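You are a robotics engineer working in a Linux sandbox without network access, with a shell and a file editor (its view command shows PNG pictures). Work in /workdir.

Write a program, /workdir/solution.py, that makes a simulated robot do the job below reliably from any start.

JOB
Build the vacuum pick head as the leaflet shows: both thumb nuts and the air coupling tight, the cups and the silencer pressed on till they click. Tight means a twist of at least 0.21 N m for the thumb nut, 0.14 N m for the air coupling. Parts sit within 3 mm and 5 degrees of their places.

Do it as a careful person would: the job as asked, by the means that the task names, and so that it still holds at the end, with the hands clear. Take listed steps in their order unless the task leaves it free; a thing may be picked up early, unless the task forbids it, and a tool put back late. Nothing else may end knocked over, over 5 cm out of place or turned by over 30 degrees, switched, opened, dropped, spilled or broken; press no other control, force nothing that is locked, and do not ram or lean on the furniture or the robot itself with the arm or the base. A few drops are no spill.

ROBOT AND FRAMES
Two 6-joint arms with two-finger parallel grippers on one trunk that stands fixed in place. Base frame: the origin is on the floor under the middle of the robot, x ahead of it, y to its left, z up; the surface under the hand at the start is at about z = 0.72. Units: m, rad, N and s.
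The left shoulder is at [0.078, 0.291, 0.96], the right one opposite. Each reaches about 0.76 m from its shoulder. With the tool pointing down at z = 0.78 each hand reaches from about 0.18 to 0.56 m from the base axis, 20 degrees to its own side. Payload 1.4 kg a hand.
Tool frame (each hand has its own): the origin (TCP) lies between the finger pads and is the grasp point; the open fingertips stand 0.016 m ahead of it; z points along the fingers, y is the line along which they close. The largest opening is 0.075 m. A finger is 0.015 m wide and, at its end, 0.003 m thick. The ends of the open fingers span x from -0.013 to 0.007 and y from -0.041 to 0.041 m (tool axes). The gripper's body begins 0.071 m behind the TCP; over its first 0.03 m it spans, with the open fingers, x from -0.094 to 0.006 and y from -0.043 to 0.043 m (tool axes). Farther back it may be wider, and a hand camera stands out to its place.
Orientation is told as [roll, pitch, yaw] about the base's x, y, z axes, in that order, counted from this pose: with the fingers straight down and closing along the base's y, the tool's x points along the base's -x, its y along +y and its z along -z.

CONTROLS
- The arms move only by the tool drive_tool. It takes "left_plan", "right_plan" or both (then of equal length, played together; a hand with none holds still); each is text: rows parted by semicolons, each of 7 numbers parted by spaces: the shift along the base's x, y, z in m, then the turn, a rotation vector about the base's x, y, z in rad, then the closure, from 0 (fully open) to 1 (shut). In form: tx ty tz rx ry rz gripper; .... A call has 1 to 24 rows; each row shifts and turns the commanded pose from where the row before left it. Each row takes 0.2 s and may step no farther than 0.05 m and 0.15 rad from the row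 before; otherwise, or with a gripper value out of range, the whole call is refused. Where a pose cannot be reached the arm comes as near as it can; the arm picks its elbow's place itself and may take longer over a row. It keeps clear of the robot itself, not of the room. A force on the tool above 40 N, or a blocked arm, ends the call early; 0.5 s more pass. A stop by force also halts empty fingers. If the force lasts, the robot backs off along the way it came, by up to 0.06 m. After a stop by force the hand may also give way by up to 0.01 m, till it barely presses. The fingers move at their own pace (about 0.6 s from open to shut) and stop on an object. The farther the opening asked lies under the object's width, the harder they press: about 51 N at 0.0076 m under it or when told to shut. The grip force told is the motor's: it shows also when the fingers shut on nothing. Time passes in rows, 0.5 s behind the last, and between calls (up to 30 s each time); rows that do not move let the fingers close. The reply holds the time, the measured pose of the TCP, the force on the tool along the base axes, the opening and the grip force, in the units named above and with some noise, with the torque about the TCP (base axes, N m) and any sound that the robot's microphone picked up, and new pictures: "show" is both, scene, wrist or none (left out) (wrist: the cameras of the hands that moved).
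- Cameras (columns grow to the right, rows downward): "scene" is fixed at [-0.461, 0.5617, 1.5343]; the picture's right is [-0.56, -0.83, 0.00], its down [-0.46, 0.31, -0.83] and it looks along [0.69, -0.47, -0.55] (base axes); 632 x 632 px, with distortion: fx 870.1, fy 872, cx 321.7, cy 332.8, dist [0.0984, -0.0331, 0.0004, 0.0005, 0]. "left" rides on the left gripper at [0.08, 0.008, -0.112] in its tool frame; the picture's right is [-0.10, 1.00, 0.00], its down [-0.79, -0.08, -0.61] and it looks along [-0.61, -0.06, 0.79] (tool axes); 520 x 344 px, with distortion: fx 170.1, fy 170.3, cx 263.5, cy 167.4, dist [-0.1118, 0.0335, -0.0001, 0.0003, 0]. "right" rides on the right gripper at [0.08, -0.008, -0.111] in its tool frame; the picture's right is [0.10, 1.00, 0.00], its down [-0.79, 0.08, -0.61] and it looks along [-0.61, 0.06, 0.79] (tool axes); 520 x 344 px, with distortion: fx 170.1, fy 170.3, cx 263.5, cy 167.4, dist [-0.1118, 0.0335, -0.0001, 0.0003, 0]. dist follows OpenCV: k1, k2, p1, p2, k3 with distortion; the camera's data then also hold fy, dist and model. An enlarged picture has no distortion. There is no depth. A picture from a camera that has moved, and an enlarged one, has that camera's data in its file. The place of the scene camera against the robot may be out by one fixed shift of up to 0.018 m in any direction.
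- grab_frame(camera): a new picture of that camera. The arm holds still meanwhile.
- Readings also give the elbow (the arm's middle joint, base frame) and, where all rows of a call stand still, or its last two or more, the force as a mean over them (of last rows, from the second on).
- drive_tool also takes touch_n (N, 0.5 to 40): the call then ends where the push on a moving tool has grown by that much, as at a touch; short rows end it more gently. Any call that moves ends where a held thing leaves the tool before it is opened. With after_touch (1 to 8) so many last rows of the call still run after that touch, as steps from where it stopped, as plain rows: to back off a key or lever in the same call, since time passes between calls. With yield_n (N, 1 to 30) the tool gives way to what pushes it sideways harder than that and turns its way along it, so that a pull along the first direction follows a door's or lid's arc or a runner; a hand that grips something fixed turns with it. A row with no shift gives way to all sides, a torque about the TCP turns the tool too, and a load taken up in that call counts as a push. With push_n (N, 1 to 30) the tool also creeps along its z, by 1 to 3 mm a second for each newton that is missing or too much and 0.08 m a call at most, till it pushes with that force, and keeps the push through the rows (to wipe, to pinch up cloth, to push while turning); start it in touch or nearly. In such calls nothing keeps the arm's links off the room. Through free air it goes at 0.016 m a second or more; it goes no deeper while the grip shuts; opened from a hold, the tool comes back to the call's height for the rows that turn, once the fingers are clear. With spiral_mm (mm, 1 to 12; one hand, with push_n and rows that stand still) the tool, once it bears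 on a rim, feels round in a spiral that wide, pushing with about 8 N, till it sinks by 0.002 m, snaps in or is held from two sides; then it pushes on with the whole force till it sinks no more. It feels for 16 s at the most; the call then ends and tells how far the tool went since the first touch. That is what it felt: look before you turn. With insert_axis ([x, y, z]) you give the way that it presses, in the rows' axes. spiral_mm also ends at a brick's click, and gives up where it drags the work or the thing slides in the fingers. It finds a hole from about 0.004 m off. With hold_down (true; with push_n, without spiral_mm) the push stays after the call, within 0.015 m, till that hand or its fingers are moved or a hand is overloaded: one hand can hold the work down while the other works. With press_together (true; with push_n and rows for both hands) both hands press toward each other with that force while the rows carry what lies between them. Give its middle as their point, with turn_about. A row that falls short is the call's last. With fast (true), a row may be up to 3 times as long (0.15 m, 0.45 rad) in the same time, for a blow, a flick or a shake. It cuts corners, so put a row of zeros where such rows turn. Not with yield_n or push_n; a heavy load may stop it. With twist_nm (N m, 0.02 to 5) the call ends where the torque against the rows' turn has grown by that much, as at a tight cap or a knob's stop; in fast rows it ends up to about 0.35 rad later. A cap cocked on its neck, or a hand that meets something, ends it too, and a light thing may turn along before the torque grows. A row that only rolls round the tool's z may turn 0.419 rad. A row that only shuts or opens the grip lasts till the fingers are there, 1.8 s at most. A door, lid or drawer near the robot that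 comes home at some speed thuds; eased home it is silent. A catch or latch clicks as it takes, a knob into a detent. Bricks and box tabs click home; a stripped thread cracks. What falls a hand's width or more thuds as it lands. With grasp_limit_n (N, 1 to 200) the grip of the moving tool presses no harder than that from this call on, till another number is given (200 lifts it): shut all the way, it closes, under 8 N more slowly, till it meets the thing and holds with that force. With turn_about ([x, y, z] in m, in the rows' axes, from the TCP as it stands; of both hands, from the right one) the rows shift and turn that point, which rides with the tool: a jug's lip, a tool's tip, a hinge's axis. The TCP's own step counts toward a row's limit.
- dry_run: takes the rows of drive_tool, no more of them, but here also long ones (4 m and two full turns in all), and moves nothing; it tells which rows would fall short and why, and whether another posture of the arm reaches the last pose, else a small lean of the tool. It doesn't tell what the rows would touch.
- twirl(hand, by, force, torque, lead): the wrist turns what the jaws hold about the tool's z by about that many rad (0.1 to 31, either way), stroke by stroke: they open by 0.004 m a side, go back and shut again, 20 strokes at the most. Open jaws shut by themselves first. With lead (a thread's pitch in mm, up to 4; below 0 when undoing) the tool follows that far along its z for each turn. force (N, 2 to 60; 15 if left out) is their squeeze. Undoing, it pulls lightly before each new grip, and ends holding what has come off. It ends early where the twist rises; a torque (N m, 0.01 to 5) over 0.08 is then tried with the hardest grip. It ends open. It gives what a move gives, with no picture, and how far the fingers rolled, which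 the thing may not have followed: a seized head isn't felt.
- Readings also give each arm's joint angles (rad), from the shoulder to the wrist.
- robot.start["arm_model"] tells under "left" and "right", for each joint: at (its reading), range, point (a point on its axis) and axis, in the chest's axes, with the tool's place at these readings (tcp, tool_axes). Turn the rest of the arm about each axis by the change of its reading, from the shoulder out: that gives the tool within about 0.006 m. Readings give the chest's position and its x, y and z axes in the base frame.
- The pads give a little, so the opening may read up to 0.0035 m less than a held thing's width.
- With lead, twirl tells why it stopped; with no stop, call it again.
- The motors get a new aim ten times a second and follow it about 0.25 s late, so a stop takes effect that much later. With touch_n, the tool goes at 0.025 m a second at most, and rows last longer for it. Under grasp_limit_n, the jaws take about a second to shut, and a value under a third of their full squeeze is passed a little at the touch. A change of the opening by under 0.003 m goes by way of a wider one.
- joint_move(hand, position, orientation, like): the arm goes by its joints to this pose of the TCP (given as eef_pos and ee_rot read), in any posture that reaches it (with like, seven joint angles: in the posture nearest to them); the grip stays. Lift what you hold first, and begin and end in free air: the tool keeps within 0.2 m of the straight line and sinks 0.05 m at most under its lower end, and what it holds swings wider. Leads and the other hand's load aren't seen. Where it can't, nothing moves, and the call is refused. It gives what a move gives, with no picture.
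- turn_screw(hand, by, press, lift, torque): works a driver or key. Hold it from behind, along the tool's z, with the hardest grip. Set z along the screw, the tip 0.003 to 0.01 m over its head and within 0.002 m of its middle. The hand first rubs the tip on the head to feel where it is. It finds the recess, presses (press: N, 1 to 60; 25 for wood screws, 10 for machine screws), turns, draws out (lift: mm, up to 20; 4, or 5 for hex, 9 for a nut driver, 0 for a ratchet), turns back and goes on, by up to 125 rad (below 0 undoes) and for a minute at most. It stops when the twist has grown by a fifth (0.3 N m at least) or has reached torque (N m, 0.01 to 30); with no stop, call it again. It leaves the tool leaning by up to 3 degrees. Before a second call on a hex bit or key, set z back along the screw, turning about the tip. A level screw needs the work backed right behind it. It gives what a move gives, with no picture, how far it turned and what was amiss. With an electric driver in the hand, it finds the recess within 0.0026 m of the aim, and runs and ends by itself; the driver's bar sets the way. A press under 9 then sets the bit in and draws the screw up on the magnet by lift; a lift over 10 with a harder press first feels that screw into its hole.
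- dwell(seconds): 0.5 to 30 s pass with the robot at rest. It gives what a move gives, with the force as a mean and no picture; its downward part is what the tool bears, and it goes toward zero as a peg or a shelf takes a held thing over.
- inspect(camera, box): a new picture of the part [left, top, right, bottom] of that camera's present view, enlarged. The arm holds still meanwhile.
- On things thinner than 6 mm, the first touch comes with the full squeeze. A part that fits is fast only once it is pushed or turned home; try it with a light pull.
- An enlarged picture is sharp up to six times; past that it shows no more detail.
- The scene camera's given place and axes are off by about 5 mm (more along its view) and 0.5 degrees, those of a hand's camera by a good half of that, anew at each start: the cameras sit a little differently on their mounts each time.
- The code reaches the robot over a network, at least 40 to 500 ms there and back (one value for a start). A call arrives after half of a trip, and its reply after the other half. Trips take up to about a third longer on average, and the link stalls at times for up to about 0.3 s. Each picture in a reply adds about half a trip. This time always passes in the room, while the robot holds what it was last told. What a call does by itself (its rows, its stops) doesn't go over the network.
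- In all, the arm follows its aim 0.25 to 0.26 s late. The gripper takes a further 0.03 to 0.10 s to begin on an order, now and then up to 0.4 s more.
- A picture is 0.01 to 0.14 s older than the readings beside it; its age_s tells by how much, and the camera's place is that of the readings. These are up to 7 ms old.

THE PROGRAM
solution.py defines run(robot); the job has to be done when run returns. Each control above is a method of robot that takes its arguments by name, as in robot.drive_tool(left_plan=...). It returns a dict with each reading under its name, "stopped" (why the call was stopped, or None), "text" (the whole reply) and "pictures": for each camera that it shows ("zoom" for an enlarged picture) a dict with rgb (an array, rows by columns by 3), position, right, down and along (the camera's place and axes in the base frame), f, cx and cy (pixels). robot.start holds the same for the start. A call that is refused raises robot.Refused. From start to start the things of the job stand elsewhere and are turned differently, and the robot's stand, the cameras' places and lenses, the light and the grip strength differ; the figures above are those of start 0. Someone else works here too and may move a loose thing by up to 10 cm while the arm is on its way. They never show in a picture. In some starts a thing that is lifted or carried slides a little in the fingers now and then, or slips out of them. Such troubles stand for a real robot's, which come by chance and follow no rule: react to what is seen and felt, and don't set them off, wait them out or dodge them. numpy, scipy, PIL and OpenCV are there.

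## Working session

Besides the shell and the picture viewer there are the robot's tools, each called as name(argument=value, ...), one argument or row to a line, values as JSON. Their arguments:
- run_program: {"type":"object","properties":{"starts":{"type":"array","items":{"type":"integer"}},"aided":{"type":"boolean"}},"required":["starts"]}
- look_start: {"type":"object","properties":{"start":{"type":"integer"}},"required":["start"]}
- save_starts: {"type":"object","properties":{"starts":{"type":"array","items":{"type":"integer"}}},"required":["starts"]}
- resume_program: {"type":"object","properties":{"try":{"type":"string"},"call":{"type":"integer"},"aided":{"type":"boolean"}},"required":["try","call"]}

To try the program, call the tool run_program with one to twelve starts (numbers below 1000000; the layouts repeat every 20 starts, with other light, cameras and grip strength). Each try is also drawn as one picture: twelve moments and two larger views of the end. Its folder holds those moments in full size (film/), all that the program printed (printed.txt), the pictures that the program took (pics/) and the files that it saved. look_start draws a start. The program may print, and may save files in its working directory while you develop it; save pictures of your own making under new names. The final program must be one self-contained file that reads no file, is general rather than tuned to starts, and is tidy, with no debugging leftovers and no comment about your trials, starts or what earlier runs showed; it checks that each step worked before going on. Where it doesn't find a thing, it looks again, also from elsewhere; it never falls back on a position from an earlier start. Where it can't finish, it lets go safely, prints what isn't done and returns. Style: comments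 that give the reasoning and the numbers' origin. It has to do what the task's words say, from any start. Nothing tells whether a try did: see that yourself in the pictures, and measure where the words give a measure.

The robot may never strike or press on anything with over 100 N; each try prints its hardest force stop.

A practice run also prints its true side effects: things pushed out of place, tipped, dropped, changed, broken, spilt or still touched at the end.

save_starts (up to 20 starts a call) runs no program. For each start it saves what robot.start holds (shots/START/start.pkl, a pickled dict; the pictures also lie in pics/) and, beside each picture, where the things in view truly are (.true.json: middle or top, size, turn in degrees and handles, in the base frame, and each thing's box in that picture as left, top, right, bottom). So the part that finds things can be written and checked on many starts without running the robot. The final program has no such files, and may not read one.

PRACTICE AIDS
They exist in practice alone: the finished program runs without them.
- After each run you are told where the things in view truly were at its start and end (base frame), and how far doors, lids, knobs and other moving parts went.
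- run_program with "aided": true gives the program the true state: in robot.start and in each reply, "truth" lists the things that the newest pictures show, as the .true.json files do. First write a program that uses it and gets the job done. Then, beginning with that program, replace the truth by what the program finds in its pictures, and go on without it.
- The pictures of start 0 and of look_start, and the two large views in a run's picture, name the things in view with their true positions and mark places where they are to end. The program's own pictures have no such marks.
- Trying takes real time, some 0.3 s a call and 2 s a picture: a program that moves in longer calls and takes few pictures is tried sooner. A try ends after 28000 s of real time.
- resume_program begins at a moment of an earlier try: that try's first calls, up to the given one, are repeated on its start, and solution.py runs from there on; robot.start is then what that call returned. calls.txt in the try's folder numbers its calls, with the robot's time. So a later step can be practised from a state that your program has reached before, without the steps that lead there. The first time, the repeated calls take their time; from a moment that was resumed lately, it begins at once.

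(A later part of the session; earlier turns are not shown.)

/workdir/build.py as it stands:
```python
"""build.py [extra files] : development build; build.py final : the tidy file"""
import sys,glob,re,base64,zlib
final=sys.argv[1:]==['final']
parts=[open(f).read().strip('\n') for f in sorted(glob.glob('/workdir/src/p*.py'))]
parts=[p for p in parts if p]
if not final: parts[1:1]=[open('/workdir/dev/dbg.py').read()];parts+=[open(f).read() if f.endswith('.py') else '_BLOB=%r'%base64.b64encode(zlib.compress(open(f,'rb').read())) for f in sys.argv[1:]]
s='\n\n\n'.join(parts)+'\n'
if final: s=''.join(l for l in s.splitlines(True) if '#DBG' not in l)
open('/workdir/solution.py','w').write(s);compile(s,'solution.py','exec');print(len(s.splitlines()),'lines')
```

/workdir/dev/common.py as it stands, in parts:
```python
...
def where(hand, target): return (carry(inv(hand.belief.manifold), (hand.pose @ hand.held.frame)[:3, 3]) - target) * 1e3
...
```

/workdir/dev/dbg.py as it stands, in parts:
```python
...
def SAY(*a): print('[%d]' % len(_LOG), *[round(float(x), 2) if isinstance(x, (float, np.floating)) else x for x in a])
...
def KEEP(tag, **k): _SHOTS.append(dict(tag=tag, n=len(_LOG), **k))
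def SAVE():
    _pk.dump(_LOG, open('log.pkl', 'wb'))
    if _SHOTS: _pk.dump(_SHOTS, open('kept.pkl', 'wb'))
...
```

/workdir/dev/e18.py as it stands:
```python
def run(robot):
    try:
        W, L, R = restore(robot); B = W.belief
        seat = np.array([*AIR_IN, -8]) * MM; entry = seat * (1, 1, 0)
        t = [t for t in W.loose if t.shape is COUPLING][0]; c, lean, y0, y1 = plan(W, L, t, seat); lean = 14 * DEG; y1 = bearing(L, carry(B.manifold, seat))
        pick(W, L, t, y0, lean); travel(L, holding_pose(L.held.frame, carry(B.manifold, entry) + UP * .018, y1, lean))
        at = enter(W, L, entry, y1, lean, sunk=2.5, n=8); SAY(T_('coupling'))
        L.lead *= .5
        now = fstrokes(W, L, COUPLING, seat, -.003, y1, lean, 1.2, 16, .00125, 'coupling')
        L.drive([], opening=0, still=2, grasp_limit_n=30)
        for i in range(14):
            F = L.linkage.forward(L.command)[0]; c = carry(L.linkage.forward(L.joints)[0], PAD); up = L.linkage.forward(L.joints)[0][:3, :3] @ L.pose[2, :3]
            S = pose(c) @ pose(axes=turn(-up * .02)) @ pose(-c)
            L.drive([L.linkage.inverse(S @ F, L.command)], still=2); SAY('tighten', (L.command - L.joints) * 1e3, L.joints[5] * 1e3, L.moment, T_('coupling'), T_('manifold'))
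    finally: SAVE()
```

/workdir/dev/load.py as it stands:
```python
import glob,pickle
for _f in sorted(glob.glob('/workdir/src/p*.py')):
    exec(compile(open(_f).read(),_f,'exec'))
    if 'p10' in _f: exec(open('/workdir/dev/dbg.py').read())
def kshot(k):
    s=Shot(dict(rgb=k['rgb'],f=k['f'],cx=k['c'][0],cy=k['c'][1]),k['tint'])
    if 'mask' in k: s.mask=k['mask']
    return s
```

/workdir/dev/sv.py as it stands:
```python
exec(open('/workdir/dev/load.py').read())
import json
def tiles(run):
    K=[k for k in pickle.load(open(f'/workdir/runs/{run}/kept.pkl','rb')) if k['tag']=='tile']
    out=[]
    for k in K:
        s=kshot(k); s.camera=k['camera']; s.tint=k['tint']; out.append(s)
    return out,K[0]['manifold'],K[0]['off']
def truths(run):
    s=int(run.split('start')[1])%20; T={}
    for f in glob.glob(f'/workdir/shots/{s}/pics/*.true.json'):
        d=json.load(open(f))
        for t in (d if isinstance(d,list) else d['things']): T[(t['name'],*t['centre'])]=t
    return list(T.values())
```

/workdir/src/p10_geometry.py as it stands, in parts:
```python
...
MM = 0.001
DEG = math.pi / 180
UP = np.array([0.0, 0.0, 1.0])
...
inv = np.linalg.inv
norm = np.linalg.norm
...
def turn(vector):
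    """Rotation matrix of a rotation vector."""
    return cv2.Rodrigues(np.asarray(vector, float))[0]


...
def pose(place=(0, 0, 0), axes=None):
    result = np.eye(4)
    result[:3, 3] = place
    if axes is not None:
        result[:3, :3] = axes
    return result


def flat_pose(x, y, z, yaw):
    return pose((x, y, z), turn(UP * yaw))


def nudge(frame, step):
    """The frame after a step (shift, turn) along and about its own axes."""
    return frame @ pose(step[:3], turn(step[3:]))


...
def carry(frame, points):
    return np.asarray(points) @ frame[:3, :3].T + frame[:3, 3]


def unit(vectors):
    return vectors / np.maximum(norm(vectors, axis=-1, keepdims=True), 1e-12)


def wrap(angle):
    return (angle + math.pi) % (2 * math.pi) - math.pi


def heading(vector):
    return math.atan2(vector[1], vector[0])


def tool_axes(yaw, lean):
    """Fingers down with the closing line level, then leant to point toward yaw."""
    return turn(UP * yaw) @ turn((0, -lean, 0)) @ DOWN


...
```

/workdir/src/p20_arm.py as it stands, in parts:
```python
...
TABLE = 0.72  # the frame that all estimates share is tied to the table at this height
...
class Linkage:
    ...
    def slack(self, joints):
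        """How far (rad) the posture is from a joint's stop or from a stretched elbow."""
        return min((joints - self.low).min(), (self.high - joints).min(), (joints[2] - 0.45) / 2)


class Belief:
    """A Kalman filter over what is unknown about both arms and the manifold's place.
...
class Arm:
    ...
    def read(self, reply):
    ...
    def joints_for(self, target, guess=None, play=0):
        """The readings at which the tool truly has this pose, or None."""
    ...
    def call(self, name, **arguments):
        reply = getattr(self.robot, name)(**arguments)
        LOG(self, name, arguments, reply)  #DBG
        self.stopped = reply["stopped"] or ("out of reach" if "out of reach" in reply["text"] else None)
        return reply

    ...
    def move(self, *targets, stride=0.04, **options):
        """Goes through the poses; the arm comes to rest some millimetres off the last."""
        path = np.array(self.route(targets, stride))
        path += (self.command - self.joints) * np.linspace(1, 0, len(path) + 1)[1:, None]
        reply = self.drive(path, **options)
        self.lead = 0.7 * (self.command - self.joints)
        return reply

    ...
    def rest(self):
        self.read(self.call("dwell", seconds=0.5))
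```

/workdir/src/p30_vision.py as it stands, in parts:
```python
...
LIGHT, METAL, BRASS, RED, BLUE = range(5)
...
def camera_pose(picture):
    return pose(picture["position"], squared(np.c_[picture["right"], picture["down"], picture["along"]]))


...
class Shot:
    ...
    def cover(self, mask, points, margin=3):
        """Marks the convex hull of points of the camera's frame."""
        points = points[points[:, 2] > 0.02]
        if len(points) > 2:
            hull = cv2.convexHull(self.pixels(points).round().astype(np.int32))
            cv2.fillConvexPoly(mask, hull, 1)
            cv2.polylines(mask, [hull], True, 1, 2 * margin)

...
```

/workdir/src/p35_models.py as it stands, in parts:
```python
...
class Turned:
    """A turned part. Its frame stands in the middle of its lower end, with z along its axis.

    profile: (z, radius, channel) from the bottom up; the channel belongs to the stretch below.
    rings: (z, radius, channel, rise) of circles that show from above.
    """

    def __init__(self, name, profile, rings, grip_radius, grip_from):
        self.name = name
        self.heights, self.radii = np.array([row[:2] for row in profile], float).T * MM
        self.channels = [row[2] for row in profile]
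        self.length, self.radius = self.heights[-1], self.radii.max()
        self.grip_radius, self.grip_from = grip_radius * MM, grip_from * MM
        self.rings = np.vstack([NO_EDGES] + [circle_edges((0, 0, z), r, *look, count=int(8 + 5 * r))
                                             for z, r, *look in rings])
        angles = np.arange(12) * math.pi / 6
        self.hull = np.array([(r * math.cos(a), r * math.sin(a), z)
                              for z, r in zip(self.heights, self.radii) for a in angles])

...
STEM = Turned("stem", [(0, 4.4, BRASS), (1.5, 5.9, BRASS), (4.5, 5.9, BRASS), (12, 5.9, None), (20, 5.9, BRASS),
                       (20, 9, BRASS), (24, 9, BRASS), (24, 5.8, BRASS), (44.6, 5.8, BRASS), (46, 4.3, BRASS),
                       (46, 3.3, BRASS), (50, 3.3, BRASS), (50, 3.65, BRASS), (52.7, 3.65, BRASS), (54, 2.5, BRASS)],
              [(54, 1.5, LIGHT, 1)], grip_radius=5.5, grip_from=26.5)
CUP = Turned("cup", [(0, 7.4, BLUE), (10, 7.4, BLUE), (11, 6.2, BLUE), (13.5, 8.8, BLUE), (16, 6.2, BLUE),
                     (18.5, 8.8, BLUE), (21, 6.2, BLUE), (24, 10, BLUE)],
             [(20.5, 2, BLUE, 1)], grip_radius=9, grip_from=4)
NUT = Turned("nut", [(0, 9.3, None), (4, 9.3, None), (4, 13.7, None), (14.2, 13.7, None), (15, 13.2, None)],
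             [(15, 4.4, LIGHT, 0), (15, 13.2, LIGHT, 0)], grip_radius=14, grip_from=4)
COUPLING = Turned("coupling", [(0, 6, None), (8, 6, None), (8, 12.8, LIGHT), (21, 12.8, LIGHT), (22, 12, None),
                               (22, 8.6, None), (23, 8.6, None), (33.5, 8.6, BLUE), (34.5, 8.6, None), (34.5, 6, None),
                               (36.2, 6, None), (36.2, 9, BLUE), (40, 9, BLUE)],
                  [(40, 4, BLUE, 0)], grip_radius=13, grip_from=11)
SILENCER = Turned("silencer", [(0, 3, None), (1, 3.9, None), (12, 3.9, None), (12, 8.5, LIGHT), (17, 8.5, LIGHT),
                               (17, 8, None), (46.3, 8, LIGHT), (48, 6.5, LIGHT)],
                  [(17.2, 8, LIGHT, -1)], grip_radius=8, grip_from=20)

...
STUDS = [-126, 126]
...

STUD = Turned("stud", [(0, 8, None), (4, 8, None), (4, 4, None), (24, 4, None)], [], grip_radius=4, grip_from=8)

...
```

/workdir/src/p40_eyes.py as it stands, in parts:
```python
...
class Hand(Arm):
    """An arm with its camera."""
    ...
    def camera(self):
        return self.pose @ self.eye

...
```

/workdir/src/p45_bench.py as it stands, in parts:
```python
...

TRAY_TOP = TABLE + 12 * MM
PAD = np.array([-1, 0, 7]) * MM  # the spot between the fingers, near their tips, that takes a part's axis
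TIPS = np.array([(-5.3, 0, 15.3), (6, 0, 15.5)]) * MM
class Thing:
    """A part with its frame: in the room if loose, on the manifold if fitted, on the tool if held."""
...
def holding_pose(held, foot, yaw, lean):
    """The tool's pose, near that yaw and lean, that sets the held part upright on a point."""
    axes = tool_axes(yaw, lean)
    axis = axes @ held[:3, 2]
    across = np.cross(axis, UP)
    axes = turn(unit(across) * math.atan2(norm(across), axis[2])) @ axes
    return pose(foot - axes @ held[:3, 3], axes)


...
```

View /workdir/view/o.jpg

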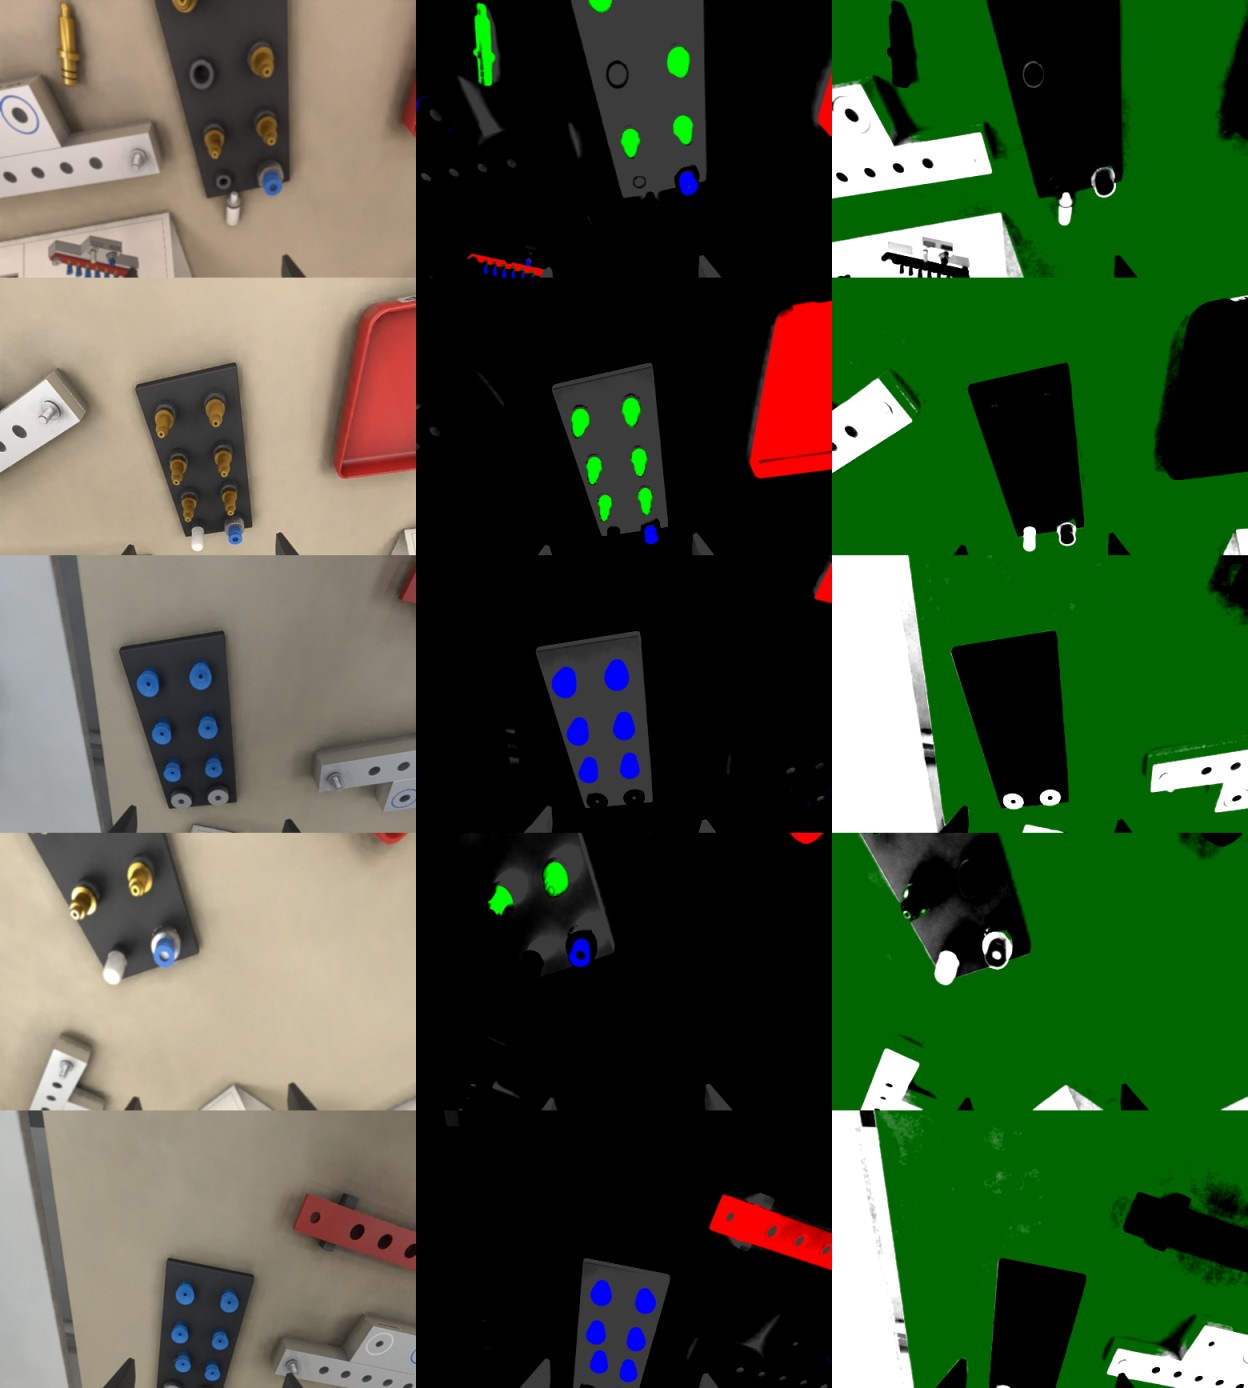

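```bash
cd /workdir && python3 - <<'E'
s=open('src/p35_models.py').read()
s=s.replace('''    rings: (z, radius, channel, rise) of circles that show from above.
    """

    def __init__(self, name, profile, rings, grip_radius, grip_from):
        self.name = name
''','''    rings: (z, radius, channel, rise) of circles that show from above.
    paint: (z, radius, colour) of spots on the side that faces the eye; the first has its main colour.
    """

    def __init__(self, name, profile, rings, paint, grip_radius, grip_from):
        self.name, self.paint = name, paint
''')
s=s.replace('''[(54, 1.5, LIGHT, 1)], grip_radius=5.5, grip_from=26.5)''','''[(54, 1.5, LIGHT, 1)],
              [(32, 5.8, BRASS), (17, 5.9, BRASS), (23, 9, BRASS), (41, 5.8, BRASS), (51, 3, BRASS)],
              grip_radius=5.5, grip_from=26.5)''')
s=s.replace('''[(20.5, 2, BLUE, 1)], grip_radius=9, grip_from=4)''','''[(20.5, 2, BLUE, 1)], [(12, 7.4, BLUE), (3, 7.4, BLUE), (22, 8, BLUE), (23, -8, BLUE)],
             grip_radius=9, grip_from=4)''')
s=s.replace('''[(15, 4.4, LIGHT, 0), (15, 13.2, LIGHT, 0)], grip_radius=14, grip_from=4)''','''[(15, 4.4, LIGHT, 0), (15, 13.2, LIGHT, 0)], [(15, 9, METAL), (15, -9, METAL)],
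             grip_radius=14, grip_from=4)''')
s=s.replace('''[(40, 4, BLUE, 0)], grip_radius=13, grip_from=11)''','''[(40, 4, BLUE, 0)], [(33, 8.6, BLUE), (26, 8.6, BLUE), (40, -7, BLUE), (22, 11, METAL)],
                  grip_radius=13, grip_from=11)''')
s=s.replace('''[(17.2, 8, LIGHT, -1)], grip_radius=8, grip_from=20)''','''[(17.2, 8, LIGHT, -1)], [(33, 8, METAL), (21, 8, METAL), (44, 8, METAL), (47, -5, METAL)],
                  grip_radius=8, grip_from=20)''')
s=s.replace('''[], grip_radius=4''','''[], [], grip_radius=4''')
open('src/p35_models.py','w').write(s)
E
cat > src/p42_survey.py <<'E'
# ---------------------------------------------------------------- finding things in views from many sides

DARK, BARE = LIGHT, 5  # with the channels' names, these number the colours that a pixel can have
CELL = 2 * MM
PLAN = np.stack(np.meshgrid(np.arange(0.16, 0.8, CELL), np.arange(-0.5, 0.5, CELL), [0.0], indexing="ij"), axis=-1)[:, :, 0]
TRAY_TOP = TABLE + 12 * MM
TRAY_SIZE = np.array([100, 50]) * MM  # half sizes


def ramp(value, zero, one):
    return np.clip((value - zero) / (one - zero), 0, 1)


def colours_of(shot):
    """How much each pixel has of each colour. The limits lie midway between the table's and the parts'."""
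    hue = shot.channels / np.maximum(shot.channels[LIGHT], 0.15)
    beige = ramp(np.maximum(np.abs(hue[METAL]), np.abs(hue[BRASS])), 0.1, 0.05)
    light = shot.channels[LIGHT]
    if beige.mean() > 0.1:  # the camera sets its exposure anew for each picture
        light = light / np.median(light[beige > 0])
    brass, red, blue = ramp(hue[BRASS], 0.2, 0.45), ramp(hue[RED], 0.4, 0.8), ramp(hue[METAL], 0.5, 0.95)
    metal = ramp(hue[METAL], 0.04, 0.11) * (1 - blue) * ramp(light, 0.5, 0.7)
    dark = ramp(light, 0.6, 0.45) * (1 - brass) * (1 - red) * (1 - blue)
    return np.float32([dark, metal, brass, red, blue, beige * ramp(light, 0.45, 0.6)])


class Survey:
    """Pictures of the bench from many sides. A thing is where its colours agree in all of them."""

    def __init__(self, shots):
        self.shots = shots
        self.colours = [colours_of(shot) for shot in shots]

    def sample(self, index, colour, points):
        """That colour at points of the room in one picture, and whether they are in view there."""
        shot = self.shots[index]
        pixels = shot.pixels(carry(inv(shot.camera), points)).astype(np.float32)
        seen = cv2.remap(1 - shot.mask, pixels, None, cv2.INTER_NEAREST)
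        return cv2.remap(self.colours[index][colour], pixels, None, cv2.INTER_LINEAR) * seen, seen

    def from_above(self, colour, height):
        """For each cell of the plan, the share of the views in which it has that colour at that height."""
        points = PLAN + np.multiply.outer(height, UP)
        values, seen = np.sum([self.sample(i, colour, points) for i in range(len(self.shots))], axis=0)
        return values / np.maximum(seen, 2)

    def plates(self, colour, height, half_size, count):
        """The frames of so many level rectangles of that colour, with their scores (up to 1)."""
        image = self.from_above(colour, height).astype(np.float32)
        half = int(norm(half_size) / CELL) + 6
        x, y = np.mgrid[-half:half + 1, -half:half + 1] * CELL
        scores, yaws = [], np.arange(0, 180, 2) * DEG
        for yaw in yaws:
            along, across = x * math.cos(yaw) + y * math.sin(yaw), y * math.cos(yaw) - x * math.sin(yaw)
            outside = np.maximum(np.abs(along) - half_size[0], np.abs(across) - half_size[1])
            inner, outer = (outside < 0) & (outside > -12 * MM), (outside > 0) & (outside < 10 * MM)
            scores.append(cv2.filter2D(image, -1, np.float32(inner / inner.sum() - outer / outer.sum())))
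        best, scores = np.argmax(scores, axis=0), np.max(scores, axis=0)
        found = []
        for _ in range(count):
            cell = np.unravel_index(scores.argmax(), scores.shape)
            found.append((scores[cell], flat_pose(*PLAN[cell][:2], height, yaws[best[cell]])))
            scores[norm(PLAN - PLAN[cell], axis=2) < 1.5 * half_size[0]] = 0
        return found

    def hide(self, points):
        """Marks the hull of these points as explained in all pictures."""
        for shot in self.shots:
            shot.cover(shot.mask, carry(inv(shot.camera), points), 2)

    def agreement(self, shape, feet, axes):
        """For each guess at a part's foot and axis: its colours within its outline, less those round it."""
        main = shape.paint[0][2]
        heights = [z for z, _, colour in shape.paint if colour == main]
        inside = [(z, r, angle, colour) for z, r, colour in shape.paint for angle in (-0.8, 0, 0.8)]
        around = [(z, np.interp(z * MM, shape.heights, shape.radii) / MM + 4, angle, main)
                  for z in set(heights) for angle in (-1.57, 1.57)]
        around += [(z, r, angle, main) for angle in (-0.4, 0, 0.4) for z, r in (
            (shape.length / MM + 3, -shape.radii[-2:].max() / MM - 3), (min(heights) - 7, shape.radius / MM + 3))]
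        z, r, angle, colours = np.array(inside + around).T
        weights = np.r_[np.full(len(inside), 1 / len(inside)), np.full(len(around), -1 / len(around))]
        total, views = np.zeros(len(feet)), np.zeros(len(feet))
        for i, shot in enumerate(self.shots):
            side = unit(np.cross(axes, shot.camera[:3, 3] - feet))
            spots = np.c_[z, r * np.cos(angle), r * np.sin(angle)] * MM
            points = feet[:, None] + spots @ np.stack([axes, np.cross(side, axes), side], axis=1)
            score, seen = 0, 0
            for colour in set(colours):
                these = colours == colour
                values, in_view = self.sample(i, int(colour), points[:, these])
                score += values @ weights[these]
                seen += in_view @ np.maximum(weights[these], 0)
            total += np.where(seen > 0.6, score / np.maximum(seen, 0.6), 0)
            views += seen > 0.6
        return total / np.maximum(views + 0.3, 2.5)

    def guesses(self, shape, floor):
        """The best feet and axes for a part, standing or lying, wherever its main colour shows."""
        z, _, main = shape.paint[0]
        lying = [(turn(UP * yaw)[:, 0], shape.radius) for yaw in np.arange(0, 360, 15) * DEG]
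        found = []
        for height, stances in ((z * MM, [(UP, z * MM)]), (shape.radius, lying)):
            image = self.from_above(main, floor + height)
            blob = cv2.blur(image, (5, 5)) - cv2.blur(image, (21, 21))
            cells = np.argwhere((blob > 0.12) & (cv2.dilate(image, np.ones((5, 5))) > 0.55))[:30000]
            if not len(cells):
                continue
            spots = PLAN[tuple(cells.T)] + UP * (floor[tuple(cells.T)][:, None] + height)
            scores = np.array([self.agreement(shape, spots - axis * z * MM, np.tile(axis, (len(spots), 1)))
                               for axis, _ in stances])
            best, scores = scores.argmax(axis=0), scores.max(axis=0)
            while scores.max() > 0.3:
                i = scores.argmax()
                axis = stances[best[i]][0]
                found.append((shape, spots[i] - axis * z * MM, axis))
                scores[norm(spots - spots[i], axis=1) < 12 * MM] = 0
        return found

    def parts(self, wanted, floor):
        """The frames of the wanted parts (shape: count). Each find explains its pixels before the next."""
        wanted = dict(wanted)
        guesses = [guess for shape in wanted if wanted[shape] for guess in self.guesses(shape, floor)]
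        found = []
        while guesses:
            scores = [self.agreement(shape, foot[None], axis[None])[0] for shape, foot, axis in guesses]
            if max(scores) < 0.35:
                break
            shape, foot, axis = guesses.pop(int(np.argmax(scores)))
            found.append(Thing(shape, axis_pose(foot, axis)))
            found[-1].score = max(scores)  #DBG
            self.hide(carry(found[-1].frame, shape.hull))
            wanted[shape] -= 1
            guesses = [guess for guess in guesses if wanted[guess[0]]]
        return found
E
python3 - <<'E'
s=open('/workdir/src/p10_geometry.py').read()
s=s.replace('''def nudge(frame, step):''','''def upright(axis):
    """The least rotation that takes an axis to the vertical."""
    across = np.cross(axis, UP)
    return turn(unit(across) * math.atan2(norm(across), axis[2]))


def axis_pose(place, axis):
    """A frame whose z lies along the axis."""
    return pose(place, upright(axis).T)


def nudge(frame, step):''')
open('/workdir/src/p10_geometry.py','w').write(s)
s=open('/workdir/src/p45_bench.py').read()
s=s.replace('TRAY_TOP = TABLE + 12 * MM\n','')
s=s.replace('''    axis = axes @ held[:3, 2]
    across = np.cross(axis, UP)
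    axes = turn(unit(across) * math.atan2(norm(across), axis[2])) @ axes
''','''    axes = upright(axes @ held[:3, 2]) @ axes
''')
open('/workdir/src/p45_bench.py','w').write(s)
E
cat > dev/svt.py <<'E'
exec(open('/workdir/dev/sv.py').read())
import sys,time
def floor_of(trays):
    floor=np.full(PLAN.shape[:2],TABLE)
    for sc,F in trays: floor[(np.abs(carry(inv(F),PLAN)[...,:2])<TRAY_SIZE).all(-1)]=TRAY_TOP
    return floor
for run in sorted(glob.glob('/workdir/runs/'+sys.argv[1])):
    run=run.split('/')[-1]; S,M,off=tiles(run); T=truths(run); t0=time.time()
    if len(sys.argv)>2: S=[s for i,s in enumerate(S) if i%3!=1]
    V=Survey(S); trays=V.plates(DARK,TRAY_TOP,TRAY_SIZE,3); kp=V.plates(RED,.744,np.array([.141,.015]),2)
    kt=[t for t in T if 'keeper' in t['name']][0]
    V.hide(carry(M,np.array([(x,y,z) for x in (-142,142) for y in (-20,20) for z in (-34,0)])*MM)); V.hide(carry(M,np.array([(x,y,z) for x in (-54,54) for y in (-72,0) for z in (-34,0)])*MM))
    for x in STUDS: V.hide(carry(M@pose((x*MM,0,0)),STUD.hull))
    t1=time.time(); P=V.parts({STEM:7,CUP:7,NUT:3,COUPLING:2,SILENCER:2},floor_of(trays[:2]))
    print(run,'trays',[round(float(s),2) for s,_ in trays],'keeper',[round(float(s),2) for s,_ in kp],((kp[0][1][:3,3]-carry(off,kt['centre']))[:2]*1e3).round(),round(wrap(2*(heading(kp[0][1][:3,0])-kt['yaw']*DEG))/2/DEG,1),'t %.1f %.1f'%(t1-t0,time.time()-t1))
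    for sh in (STEM,CUP,NUT,COUPLING,SILENCER):
        o=[]
        for p in P:
            if p.shape is sh:
                c=carry(p.frame,UP*sh.length/2); d=[norm((carry(off,t['centre'])-c)[:2])*1e3 for t in T if sh.name in t['name']]
                o.append('%.2f%s/%s'%(p.score,'L' if p.frame[2,2]<.5 else '','%.0f'%min(d) if d else '(%.3f %.3f)'%tuple(c[:2])))
        print('   ',sh.name,*o,end=' |')
    print()
E
python3 dev/svt.py '026_*'
```

```text
026_start0 trays [0.75, 0.63, 0.16] keeper [0.78, 0.31] [ 1. -1.] 1.0 t 1.7 19.8
    stem 0.88/2 0.87/2 0.86/1 0.86/0 0.85/2 0.82/1 |    cup 0.82/3 0.81/2 0.80/1 0.78/2 0.77/3 0.76/3 |    nut 0.94/1 0.93/3 0.54L/451 |    coupling 0.72/(0.472 0.280) |    silencer 0.94/(0.458 0.232) 0.49L/(0.192 -0.205) |
026_start1 trays [0.67, 0.56, 0.15] keeper [0.79, 0.33] [-1. -2.] 1.0 t 1.6 19.7
    stem 0.89/3 0.84/2 0.83/2 0.82/4 0.80/3 0.84/2 |    cup 0.85/1 0.83/0 0.80/2 0.80/1 0.78/2 0.77/1 |    nut 0.93/3 0.93/1 0.66L/453 |    coupling 0.56/(0.532 0.204) 0.36/(0.758 -0.034) |    silencer 0.88/(0.516 0.156) 0.55L/(0.733 0.250) |
026_start11 trays [0.62, 0.61, 0.18] keeper [0.77, 0.22] [ 1. -2.] -1.0 t 1.6 16.5
    stem 0.89/2 0.87/3 0.87/3 0.86/2 0.84/4 0.83/3 |    cup 0.81/4 0.81/4 0.78/3 0.79/5 0.77/3 0.76/4 |    nut 0.91/2 0.91/2 0.69L/234 |    coupling 0.68/(0.588 0.282) 0.36L/(0.782 -0.143) |    silencer 0.89/(0.560 0.238) 0.67L/(0.748 -0.237) |
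026_start12 trays [0.68, 0.66, 0.15] keeper [0.77, 0.25] [ 0. -3.] 0.0 t 1.5 19.4
    stem 0.87/1 0.87/2 0.88/1 0.87/2 0.86/3 0.88/2 |    cup 0.81/3 0.77/3 0.76/4 0.74/3 0.73/2 0.72/2 |    nut 0.95/1 0.94/4 0.70L/474 |    coupling 0.64/(0.556 0.330) |    silencer 0.92/(0.544 0.280) 0.48/(0.706 0.018) |
026_start13 trays [0.64, 0.64, 0.23] keeper [0.73, 0.25] [-1. -2.] 0.0 t 1.5 20.4
    stem 0.88/1 0.87/1 0.87/2 0.85/2 0.82/1 0.82/3 |    cup 0.82/3 0.82/4 0.81/3 0.81/3 0.77/3 0.74L/3 0.48L/204 |    nut 0.95/3 0.93/3 0.57L/393 |    coupling 0.68/(0.494 0.378) |    silencer 0.91/(0.516 0.334) 0.51L/(0.198 -0.047) |
026_start17 trays [0.71, 0.61, 0.17] keeper [0.74, 0.22] [-1. -3.] -2.0 t 1.5 22.4
    stem 0.88/5 0.87/6 0.87/4 0.85/2 0.84/3 0.83/5 |    cup 0.88/3 0.85/3 0.84/3 0.84/3 0.81/2 0.80/2 |    nut 0.93/6 0.93/5 0.63L/209 |    coupling 0.65/(0.502 0.286) |    silencer 0.93/(0.472 0.242) 0.51/(0.764 -0.248) |
026_start18 trays [0.7, 0.69, 0.15] keeper [0.78, 0.28] [-2.  2.] -1.0 t 1.5 24.7
    stem 0.88/4 0.88/3 0.88/2 0.88/3 0.86/2 0.86/3 |    cup 0.83/4 0.82/3 0.80/3 0.79/5 0.78/3 0.78/2 0.48L/231 |    nut 0.95/2 0.95/2 0.60L/541 |    coupling 0.67/(0.460 0.358) 0.37L/(0.691 -0.099) |    silencer 0.93/(0.462 0.308) 0.48L/(0.232 0.223) |
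026_start19 trays [0.66, 0.61, 0.22] keeper [0.81, 0.21] [-0. -1.] 2.0 t 1.5 22.1
    stem 0.91/1 0.91/1 0.91/1 0.90/0 0.88/1 0.63L/2 |    cup 0.83/3 0.82/4 0.81/5 0.83/4 0.75/4 0.75/3 0.38L/240 |    nut 0.95/4 0.94/6 0.61L/560 |    coupling 0.71/(0.580 0.326) 0.36L/(0.669 -0.097) |    silencer 0.76L/(0.637 0.282) 0.45/(0.232 -0.340) |
026_start6 trays [0.7, 0.52, 0.16] keeper [0.7, 0.35] [-1. -2.] -1.0 t 1.4 20.1
    stem 0.88/1 0.85/2 0.77/1 0.74/1 0.74/1 0.62L/2 |    cup 0.87/2 0.87/2 0.86/2 0.85/4 0.83/2 0.82/3 |    nut 0.93/2 0.93/5 0.67L/355 |    coupling 0.53/(0.498 0.198) |    silencer 0.80/(0.482 0.146) 0.54L/(0.719 0.028) |
026_start9 trays [0.68, 0.65, 0.16] keeper [0.8, 0.33] [-1. -2.] 0.0 t 1.5 21.5
    stem 0.86/5 0.85/2 0.85/5 0.82/1 0.82/2 0.81/2 |    cup 0.83/5 0.83/6 0.80/5 0.79/6 0.79/5 0.78/6 |    nut 0.95/3 0.93/6 0.66L/246 |    coupling 0.61/(0.676 0.280) |    silencer 0.89/(0.676 0.228) 0.53L/(0.735 -0.278) |
```

```bash
cd /workdir && cat > /tmp/a.py <<'E'
exec(open('/workdir/dev/sv.py').read())
for run in sorted(glob.glob('/workdir/runs/026*')):
    run=run.split('/')[-1]; S,M,off=tiles(run); V=Survey(S)
    bare=V.from_above(BARE,TABLE); pale=V.from_above(METAL,TABLE)
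    n,lab=cv2.connectedComponents(cv2.morphologyEx(np.uint8(pale>.5),cv2.MORPH_OPEN,np.ones((3,3))))
    far=[l for l in range(1,n) if (lab==l).sum()>300 and PLAN[lab==l][:,0].mean()>M[0,3]+.06 and abs(PLAN[lab==l][:,1].mean())<.3]
    P=PLAN[np.isin(lab,far)]
    if not len(P): print(run,'none'); continue
    ys=np.unique(P[:,1])[10:-10]; xs=np.array([P[P[:,1]==y,0].min() for y in ys]); k=np.polyfit(ys,xs,1)
    ends=carry(M,np.array([(142,20,0),(-142,20,0),(54,-72,0),(-54,-72,0)])*MM)
    res=[]
    for a in np.arange(0,60,5)*DEG:
        u,y=np.meshgrid(np.arange(0,.12,.002),np.arange(ys[0],ys[-1],.002)); Q=np.stack([np.polyval(k,y)+u*np.sin(a),y,TABLE+u*np.cos(a)],-1)
        v=np.array([V.sample(i,METAL,Q) for i in range(len(S))]); c=v[:,1].sum(0); m=v[:,0].sum(0)/np.maximum(c,1); var=((v[:,0]-m)**2*v[:,1]).sum(0)/np.maximum(c-1,1)
        res.append(var[c>1].mean() if (c>1).any() else 9)
    print(run,'y %.2f..%.2f'%(ys[0],ys[-1]),'foot %.3f slope %.2f'%(np.polyval(k,M[1,3]),k[0]),'behind bar %.3f'%(np.polyval(k,M[1,3])-M[0,3]),'gap %.3f'%(np.polyval(k,ends[:,1])-ends[:,0]).min(),'lean',5*np.argmin(res),'front',PLAN[bare>.6][:,0].min().round(3))
E
python3 /tmp/a.py; sed -n 1,60p dev/e18.py | grep -n -i -B2 -A12 drag | head -60; grep -l -i "stud" dev/e1*.py
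```

```text
026_start0 y -0.17..0.23 foot 0.559 slope -0.11 behind bar 0.112 gap 0.073 lean 25 front 0.196
026_start1 y -0.14..0.25 foot 0.749 slope -0.13 behind bar 0.158 gap 0.127 lean 20 front 0.298
026_start11 y -0.25..-0.08 foot 0.783 slope 0.16 behind bar 0.224 gap 0.134 lean 0 front 0.34
026_start12 y -0.23..0.15 foot 0.715 slope 0.08 behind bar 0.102 gap 0.066 lean 0 front 0.302
026_start13 y -0.26..0.16 foot 0.633 slope -0.04 behind bar 0.174 gap 0.095 lean 25 front 0.202
026_start17 y -0.24..0.16 foot 0.693 slope 0.03 behind bar 0.204 gap 0.127 lean 25 front 0.252
026_start18 y -0.20..0.20 foot 0.631 slope -0.18 behind bar 0.140 gap 0.055 lean 25 front 0.24
026_start19 y -0.20..0.19 foot 0.633 slope -0.05 behind bar 0.098 gap 0.071 lean 25 front 0.232
026_start6 y -0.36..0.04 foot 0.704 slope 0.07 behind bar 0.224 gap 0.151 lean 20 front 0.284
026_start9 y -0.27..0.12 foot 0.732 slope 0.08 behind bar 0.192 gap 0.117 lean 10 front 0.286
```

```bash
cd /workdir && grep -l -i "stud" dev/*.py runs/*/solution.py | head -3; grep -n "126\|STUD" dev/e*.py | head; ls dev; for f in $(grep -l "126" dev/e[0-9].py dev/e1*.py); do echo $f; done; cat dev/e18.py
```

```text
dev/e2.py
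dev/svt.py
runs/005_start9/solution.py
dev/e13.py:18:        t = [t for t in W.loose if t.shape is NUT][0]; seat = np.array([126, 0, 12]) * MM
dev/e14.py:25:        seat = np.array([126, 0, 12]) * MM; entry = np.array([126, 0, 24]) * MM
dev/e15.py:13:        seat = np.array([126, 0, 12]) * MM; entry = np.array([126, 0, 24]) * MM
dev/e16.py:5:        seat = np.array([126, 0, 12]) * MM; entry = np.array([126, 0, 24]) * MM
dev/e17.py:9:        seat = np.array([126, 0, 12]) * MM; entry = np.array([126, 0, 24]) * MM
dev/e2.py:9:        studs=sorted([c+Rm@[x,0,0] for x in(-.126,.126)],key=lambda p:p[1])
dev/e2.py:26:            studs[1][:]=sorted([c+Rm@[x,0,0] for x in(-.126,.126)],key=lambda p:p[1])[1]
a1.py
a3.py
a4.py
a5.py
a6.py
a7.py
a8.py
a9.py
base.py
common.py
dbg.py
e1.py
e10.py
e11.py
e12.py
e13.py
e14.py
e15.py
e16.py
e17.py
e18.py
e19.py
e2.py
e20.py
e3.py
e4.py
e5.py
e6.py
e7.py
e8.py
e9.py
fit0.py
jsteps.py
load.py
plot.py
prof.py
steps.py
sv.py
svt.py
tau.py
truth.py
vis0.py
vis1.py
dev/e2.py
dev/e13.py
dev/e14.py
dev/e15.py
dev/e16.py
dev/e17.py
def run(robot):
    try:
        W, L, R = restore(robot); B = W.belief
        seat = np.array([*AIR_IN, -8]) * MM; entry = seat * (1, 1, 0)
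        t = [t for t in W.loose if t.shape is COUPLING][0]; c, lean, y0, y1 = plan(W, L, t, seat); lean = 14 * DEG; y1 = bearing(L, carry(B.manifold, seat))
        pick(W, L, t, y0, lean); travel(L, holding_pose(L.held.frame, carry(B.manifold, entry) + UP * .018, y1, lean))
        at = enter(W, L, entry, y1, lean, sunk=2.5, n=8); SAY(T_('coupling'))
        L.lead *= .5
        now = fstrokes(W, L, COUPLING, seat, -.003, y1, lean, 1.2, 16, .00125, 'coupling')
        L.drive([], opening=0, still=2, grasp_limit_n=30)
        for i in range(14):
            F = L.linkage.forward(L.command)[0]; c = carry(L.linkage.forward(L.joints)[0], PAD); up = L.linkage.forward(L.joints)[0][:3, :3] @ L.pose[2, :3]
            S = pose(c) @ pose(axes=turn(-up * .02)) @ pose(-c)
            L.drive([L.linkage.inverse(S @ F, L.command)], still=2); SAY('tighten', (L.command - L.joints) * 1e3, L.joints[5] * 1e3, L.moment, T_('coupling'), T_('manifold'))
    finally: SAVE()
```

```bash
cd /workdir && cat dev/e2.py | head -40; grep -l "studs=sorted" runs/*/solution.py | head -2; tail -30 $(dirname $(grep -l "studs=sorted" runs/*/solution.py | head -1))/printed.txt | cut -c1-220; tail -22 runs/024_start0/printed.txt | cut -c1-200
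```

```text
def run(robot):
    s=Rec(robot)
    try:
        s.call('inspect','finger',camera='scene',box=[195,130,395,300])
        s.call('inspect','finger',camera='scene',box=[195,195,300,300])
        s.call('inspect','finger',camera='scene',box=[200,150,305,255])
        m=[t for t in robot.start['truth'] if 'manifold' in t['name']][0]
        Rm=Rv([0,0,np.radians(m['yaw'])]);c=np.array(m['centre'])+Rm@[0,.026,0]
        studs=sorted([c+Rm@[x,0,0] for x in(-.126,.126)],key=lambda p:p[1])
        for h,p,by in(('right',studs[0],-.3),('left',studs[1],.3)):
            yaw=np.arctan2(p[1]-by,p[0]-.06);R=ori(yaw,.55 if h=='right' else .3)
            p=np.array([p[0],p[1],.778])
            s.go(h,p+[-.03,0,.12],R,g=.5)
            r=s.go(h,p+[0,0,.03],show='both')
            r=s.go(h,p)
            e=p-r[h+'_eef_pos'];r=s.go(h,p+e,show='both')
            r=s.go(h,p+e,g=1);print(r[h+'_gripper_width'],r[h+'_gripper_force'])
            for i in range(6):
                r=s.go(h,s.cmd[h][0]+[-.015,0,0],step=.008);print(np.round(s.cmd[h][0],4),r[h+'_eef_pos'],r[h+'_ee_rot'],r[h+'_force'],r['stopped'])
            r=s.go(h,r[h+'_eef_pos'],show='both')
            s.go(h,s.cmd[h][0],g=.5)
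            s.go(h,s.cmd[h][0]+[0,0,.08])
            r=s.go(h,[.3,by,.95],ori(0),show='both')
            m=[t for t in r['truth'] if 'manifold' in t['name']][0];print(m)
            Rm=Rv([0,0,np.radians(m['yaw'])]);c=np.array(m['centre'])+Rm@[0,.026,0]
            studs[1][:]=sorted([c+Rm@[x,0,0] for x in(-.126,.126)],key=lambda p:p[1])[1]
    finally: s.save()
runs/005_start9/solution.py
0.0153 50.8
[ 0.5771 -0.1233  0.7746] [0.5889, -0.1181, 0.7794] [0.005, -0.6, 0.323] [10.5, 3.7, 0.5] None
[ 0.5621 -0.1233  0.7746] [0.5757, -0.1214, 0.7795] [0.0, -0.604, 0.318] [11.0, 3.4, 0.2] None
[ 0.5471 -0.1233  0.7746] [0.5619, -0.1248, 0.7792] [-0.005, -0.604, 0.307] [6.8, 2.5, -0.1] None
[ 0.5321 -0.1233  0.7746] [0.545, -0.1273, 0.7787] [-0.014, -0.592, 0.316] [8.2, 1.3, 0.6] None
[ 0.5171 -0.1233  0.7746] [0.5321, -0.1281, 0.7789] [-0.023, -0.595, 0.314] [5.6, -0.1, -0.1] None
[ 0.5021 -0.1233  0.7746] [0.5193, -0.129, 0.7789] [-0.021, -0.606, 0.298] [10.4, 1.8, 0.8] None
{'name': 'vacuum manifold', 'centre': [0.495, -0.01, 0.749], 'size': [0.284, 0.092, 0.058], 'yaw': -89.0, 'tilt': 0, 'foot_top_z': [0.72, 0.778]}
0.0074 50.5
[0.5042 0.1191 0.7753] [0.5156, 0.1111, 0.78] [0.003, -0.349, -0.384] [4.8, -2.6, 1.4] None
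[0.4892 0.1191 0.7753] [0.5078, 0.1111, 0.7805] [0.004, -0.374, -0.373] [9.8, -3.5, -0.5] None
[0.4742 0.1191 0.7753] [0.4928, 0.1136, 0.7803] [0.005, -0.372, -0.366] [6.3, -1.6, 0.1] None
[0.4592 0.1191 0.7753] [0.4787, 0.1145, 0.7802] [0.005, -0.373, -0.37] [5.3, -1.3, 0.0] None
[0.4442 0.1191 0.7753] [0.4617, 0.1144, 0.7803] [0.006, -0.367, -0.374] [4.9, -0.3, -0.1] None
[0.4292 0.1191 0.7753] [0.4472, 0.1137, 0.7802] [0.005, -0.365, -0.375] [8.5, -2.6, -0.1] None
{'name': 'vacuum manifold', 'centre': [0.468, -0.005, 0.749], 'size': [0.284, 0.092, 0.058], 'yaw': -72.0, 'tilt': 0, 'foot_top_z': [0.72, 0.778]}
[89]    regrip [-0.44  0.35  0.01] 25.0 []
[90] stroke 12 29.89 -8.0 [ 0.9   0.09 -1.  ] 0.38 [0.05 0.03 0.09] 14.81 [] [-92.0]
[91]    regrip [-0.4   0.18 -0.21] 25.4 []
[92] stroke 13 32.28 -8.0 [ 0.01  0.19 -0.98] 0.46 [ 0.   -0.06  0.14] 13.34 [] [-92.0]
[93]    regrip [-0.35 -0.05 -0.22] 25.4 []
[94] stroke 14 34.66 -8.0 [-0.29  0.59 -0.77] 0.36 [-0.06 -0.06  0.08] 14.69 [] [-92.0]
[95]    regrip [ 0.6   0.45 -0.59] 25.4 []
[96] stroke 15 37.05 -8.0 [ 0.34 -0.46 -0.89] 0.72 [-0.01 -0.04  0.1 ] 16.85 [] [-92.0]
[98] tighten [ -0.97   3.2   -2.01   3.03  -3.06 -34.75] -1219.05 [-0.01 -0.06  0.22] [] [[0.42, -0.013, 0.749, -92.0, 0]]
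[99] tighten [ -0.88   5.38  -6.17   9.74  -2.66 -45.61] -1228.81 [ 0.03 -0.04  0.31] [] [[0.42, -0.013, 0.749, -92.0, 0]]
[100] tighten [ -0.98   4.84  -5.16   8.79  -1.71 -44.75] -1250.32 [ 0.07 -0.03  0.31] [] [[0.42, -0.013, 0.749, -92.0, 0]]
[101] tighten [ -0.94   6.21  -6.81   9.72  -0.15 -40.17] -1275.56 [ 0.08 -0.11  0.33] [] [[0.42, -0.013, 0.749, -92.0, 0]]
[102] tighten [  0.9    4.46  -4.46   7.94   2.1  -43.01] -1293.39 [ 0.01 -0.06  0.3 ] [] [[0.42, -0.013, 0.749, -92.0, 0]]
[103] tighten [ -0.98   4.53  -3.21   7.1    1.67 -40.29] -1316.8 [0.03 0.01 0.33] [] [[0.42, -0.013, 0.749, -92.0, 0]]
[104] tighten [ -1.23   4.36  -3.79   8.08   1.45 -43.63] -1334.18 [ 0.01 -0.02  0.33] [] [[0.42, -0.013, 0.749, -92.0, 0]]
[105] tighten [  1.51   2.27  -0.31   2.84   3.99 -37.19] -1361.34 [-0.01 -0.05  0.29] [] [[0.42, -0.013, 0.749, -92.0, 0]]
[106] tighten [  1.53   3.09  -1.38   4.12   3.5  -36.64] -1382.61 [0.09 0.01 0.31] [] [[0.42, -0.013, 0.749, -92.0, 0]]
[107] tighten [  0.67   1.93   0.8    2.16   3.47 -39.3 ] -1400.69 [-0.01 -0.02  0.29] [] [[0.42, -0.013, 0.749, -92.0, 0]]
[108] tighten [ -0.14   3.55  -2.21   4.73   2.98 -35.76] -1424.98 [0.05 0.   0.28] [] [[0.42, -0.013, 0.749, -92.0, 0]]
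[109] tighten [  0.99   2.37   0.01   1.48   4.02 -33.24] -1448.24 [ 0.   -0.09  0.29] [] [[0.42, -0.013, 0.749, -92.0, 0]]
[110] tighten [  0.44   3.19  -1.07   2.37   3.68 -31.23] -1471.0 [-0.04 -0.1   0.21] [] [[0.42, -0.013, 0.749, -92.0, 0]]
[111] tighten [ -1.37   4.8   -2.73   3.7    3.37 -31.56] -1491.43 [0.03 0.04 0.22] [] [[0.42, -0.013, 0.749, -92.0, 0]]
```

```bash
cd /workdir && cat > dev/e21.py <<'E'
def run(robot):
    try:
        B = Belief(); L, R = Hand(robot, 'left', B), Hand(robot, 'right', B)
        L.move(pose((.2, .52, .95), tool_axes(1., 0)))
        for A in [turn(np.array((.56, .83, 0)) * a) @ tool_axes(56 * DEG, 0) for a in (-.55, .55, 0)] + [tool_axes(-34 * DEG, 30 * DEG)]:
            for p in ((.36, -.2, .93), (.28, -.2, .93), (.42, -.25, .93)):
                T = pose(p, A); q = R.joints_for(T)
                if q is not None and R.linkage.slack(q) > 0: break
            else: SAY('no'); continue
            R.move(T, opening=.03); R.rest()
            pic = robot.start['pictures']['scene']; c = carry(inv(camera_pose(pic)), carry(R.pose, (0, 0, -.09))); u = c[:2] / c[2] * pic['f'] + (pic['cx'], pic['cy'])
            z = R.call('inspect', camera='scene', box=[int(v) for v in np.clip((*(u - 120), *(u + 120)), 0, 632)])['pictures']['zoom']
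            KEEP('hand', pic=z, tool=R.pose, eye=R.eye)
    finally: SAVE()
E
python3 build.py dev/e21.py; python3 dev/svt.py '026_start1[129]' two
```

```text
1101 lines
026_start11 trays [0.62, 0.56, 0.16] keeper [0.76, 0.17] [ 1. -2.] -1.0 t 1.6 10.1
    stem 0.85/2 0.85/3 0.83/3 0.83/4 0.83/4 0.82/3 |    cup 0.77/4 0.77/4 0.75/3 0.74/3 0.78/5 0.73/4 |    nut 0.89/2 0.89/2 0.67L/88 |    coupling 0.63/(0.588 0.282) |    silencer 0.86/(0.560 0.240) 0.61L/(0.755 -0.192) |
026_start12 trays [0.67, 0.62, 0.17] keeper [0.76, 0.18] [ 0. -1.] 0.0 t 1.5 12.3
    stem 0.86/3 0.86/2 0.83/3 0.85/2 0.76/2 0.77/1 |    cup 0.77/3 0.76/3 0.72/4 0.70/4 0.70/3 0.68/2 |    nut 0.93/1 0.93/4 0.65L/474 |    coupling 0.58/(0.556 0.330) |    silencer 0.90/(0.544 0.280) 0.41/(0.692 -0.106) |
026_start19 trays [0.63, 0.57, 0.17] keeper [0.77, 0.24] [-0. -1.] 2.0 t 1.4 14.2
    stem 0.90/1 0.89/1 0.89/1 0.89/0 0.86/2 0.61L/4 |    cup 0.85/3 0.82/5 0.84/4 0.82/4 0.70/4 0.68/3 |    nut 0.94/4 0.93/6 0.61L/262 |    coupling 0.66/(0.580 0.326) 0.40/(0.700 -0.088) |    silencer 0.70L/(0.637 0.282) 0.49/(0.724 -0.076) |
```

run_program(
  starts=[12],
  aided=true,
)

```text
start 12: the program ran to its end; ended at 17 s after 13 calls; force stops 0; side effects: none; picture: runs/027_start12/film.png
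truly, at the start (base frame, m): vacuum manifold middle [0.58, 0.037, 0.749], turned -101.0 degrees; brass stem middle [0.399, 0.354, 0.759], turned -100.0 degrees; brass stem middle [0.378, 0.319, 0.759], turned -40.0 degrees; brass stem middle [0.448, 0.345, 0.759], turned -100.0 degrees; brass stem middle [0.439, 0.295, 0.759], turned -100.0 degrees; brass stem middle [0.497, 0.336, 0.759], turned -100.0 degrees; brass stem middle [0.488, 0.286, 0.759], turned -100.0 degrees; keeper plate middle [0.42, -0.003, 0.74], turned -82.0 degrees; suction cup middle [0.401, -0.214, 0.744], turned -68.0 degrees; suction cup middle [0.373, -0.243, 0.744], turned -120.0 degrees; suction cup middle [0.441, -0.224, 0.744], turned -120.0 degrees; suction cup middle [0.416, -0.268, 0.744], turned -120.0 degrees; suction cup middle [0.484, -0.249, 0.744], turned -120.0 degrees; suction cup middle [0.459, -0.293, 0.744], turned -120.0 degrees; thumb nut middle [0.528, -0.274, 0.739], turned -120.0 degrees; thumb nut middle [0.503, -0.318, 0.739], turned -120.0 degrees
truly, at the end (base frame, m): vacuum manifold middle [0.58, 0.037, 0.749], turned -101.0 degrees; brass stem middle [0.399, 0.354, 0.759], turned -100.0 degrees; brass stem middle [0.378, 0.319, 0.759], turned -40.0 degrees; brass stem middle [0.448, 0.345, 0.759], turned -100.0 degrees; brass stem middle [0.439, 0.295, 0.759], turned -100.0 degrees; brass stem middle [0.497, 0.336, 0.759], turned -100.0 degrees; brass stem middle [0.488, 0.286, 0.759], turned -100.0 degrees; keeper plate middle [0.42, -0.003, 0.74], turned -82.0 degrees; suction cup middle [0.401, -0.214, 0.744], turned -68.0 degrees; suction cup middle [0.373, -0.243, 0.744], turned -120.0 degrees; suction cup middle [0.441, -0.224, 0.744], turned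 -120.0 degrees; suction cup middle [0.416, -0.268, 0.744], turned -120.0 degrees; suction cup middle [0.484, -0.249, 0.744], turned -120.0 degrees; suction cup middle [0.459, -0.293, 0.744], turned -120.0 degrees; thumb nut middle [0.528, -0.274, 0.739], turned -120.0 degrees; thumb nut middle [0.503, -0.318, 0.739], turned -120.0 degrees
```

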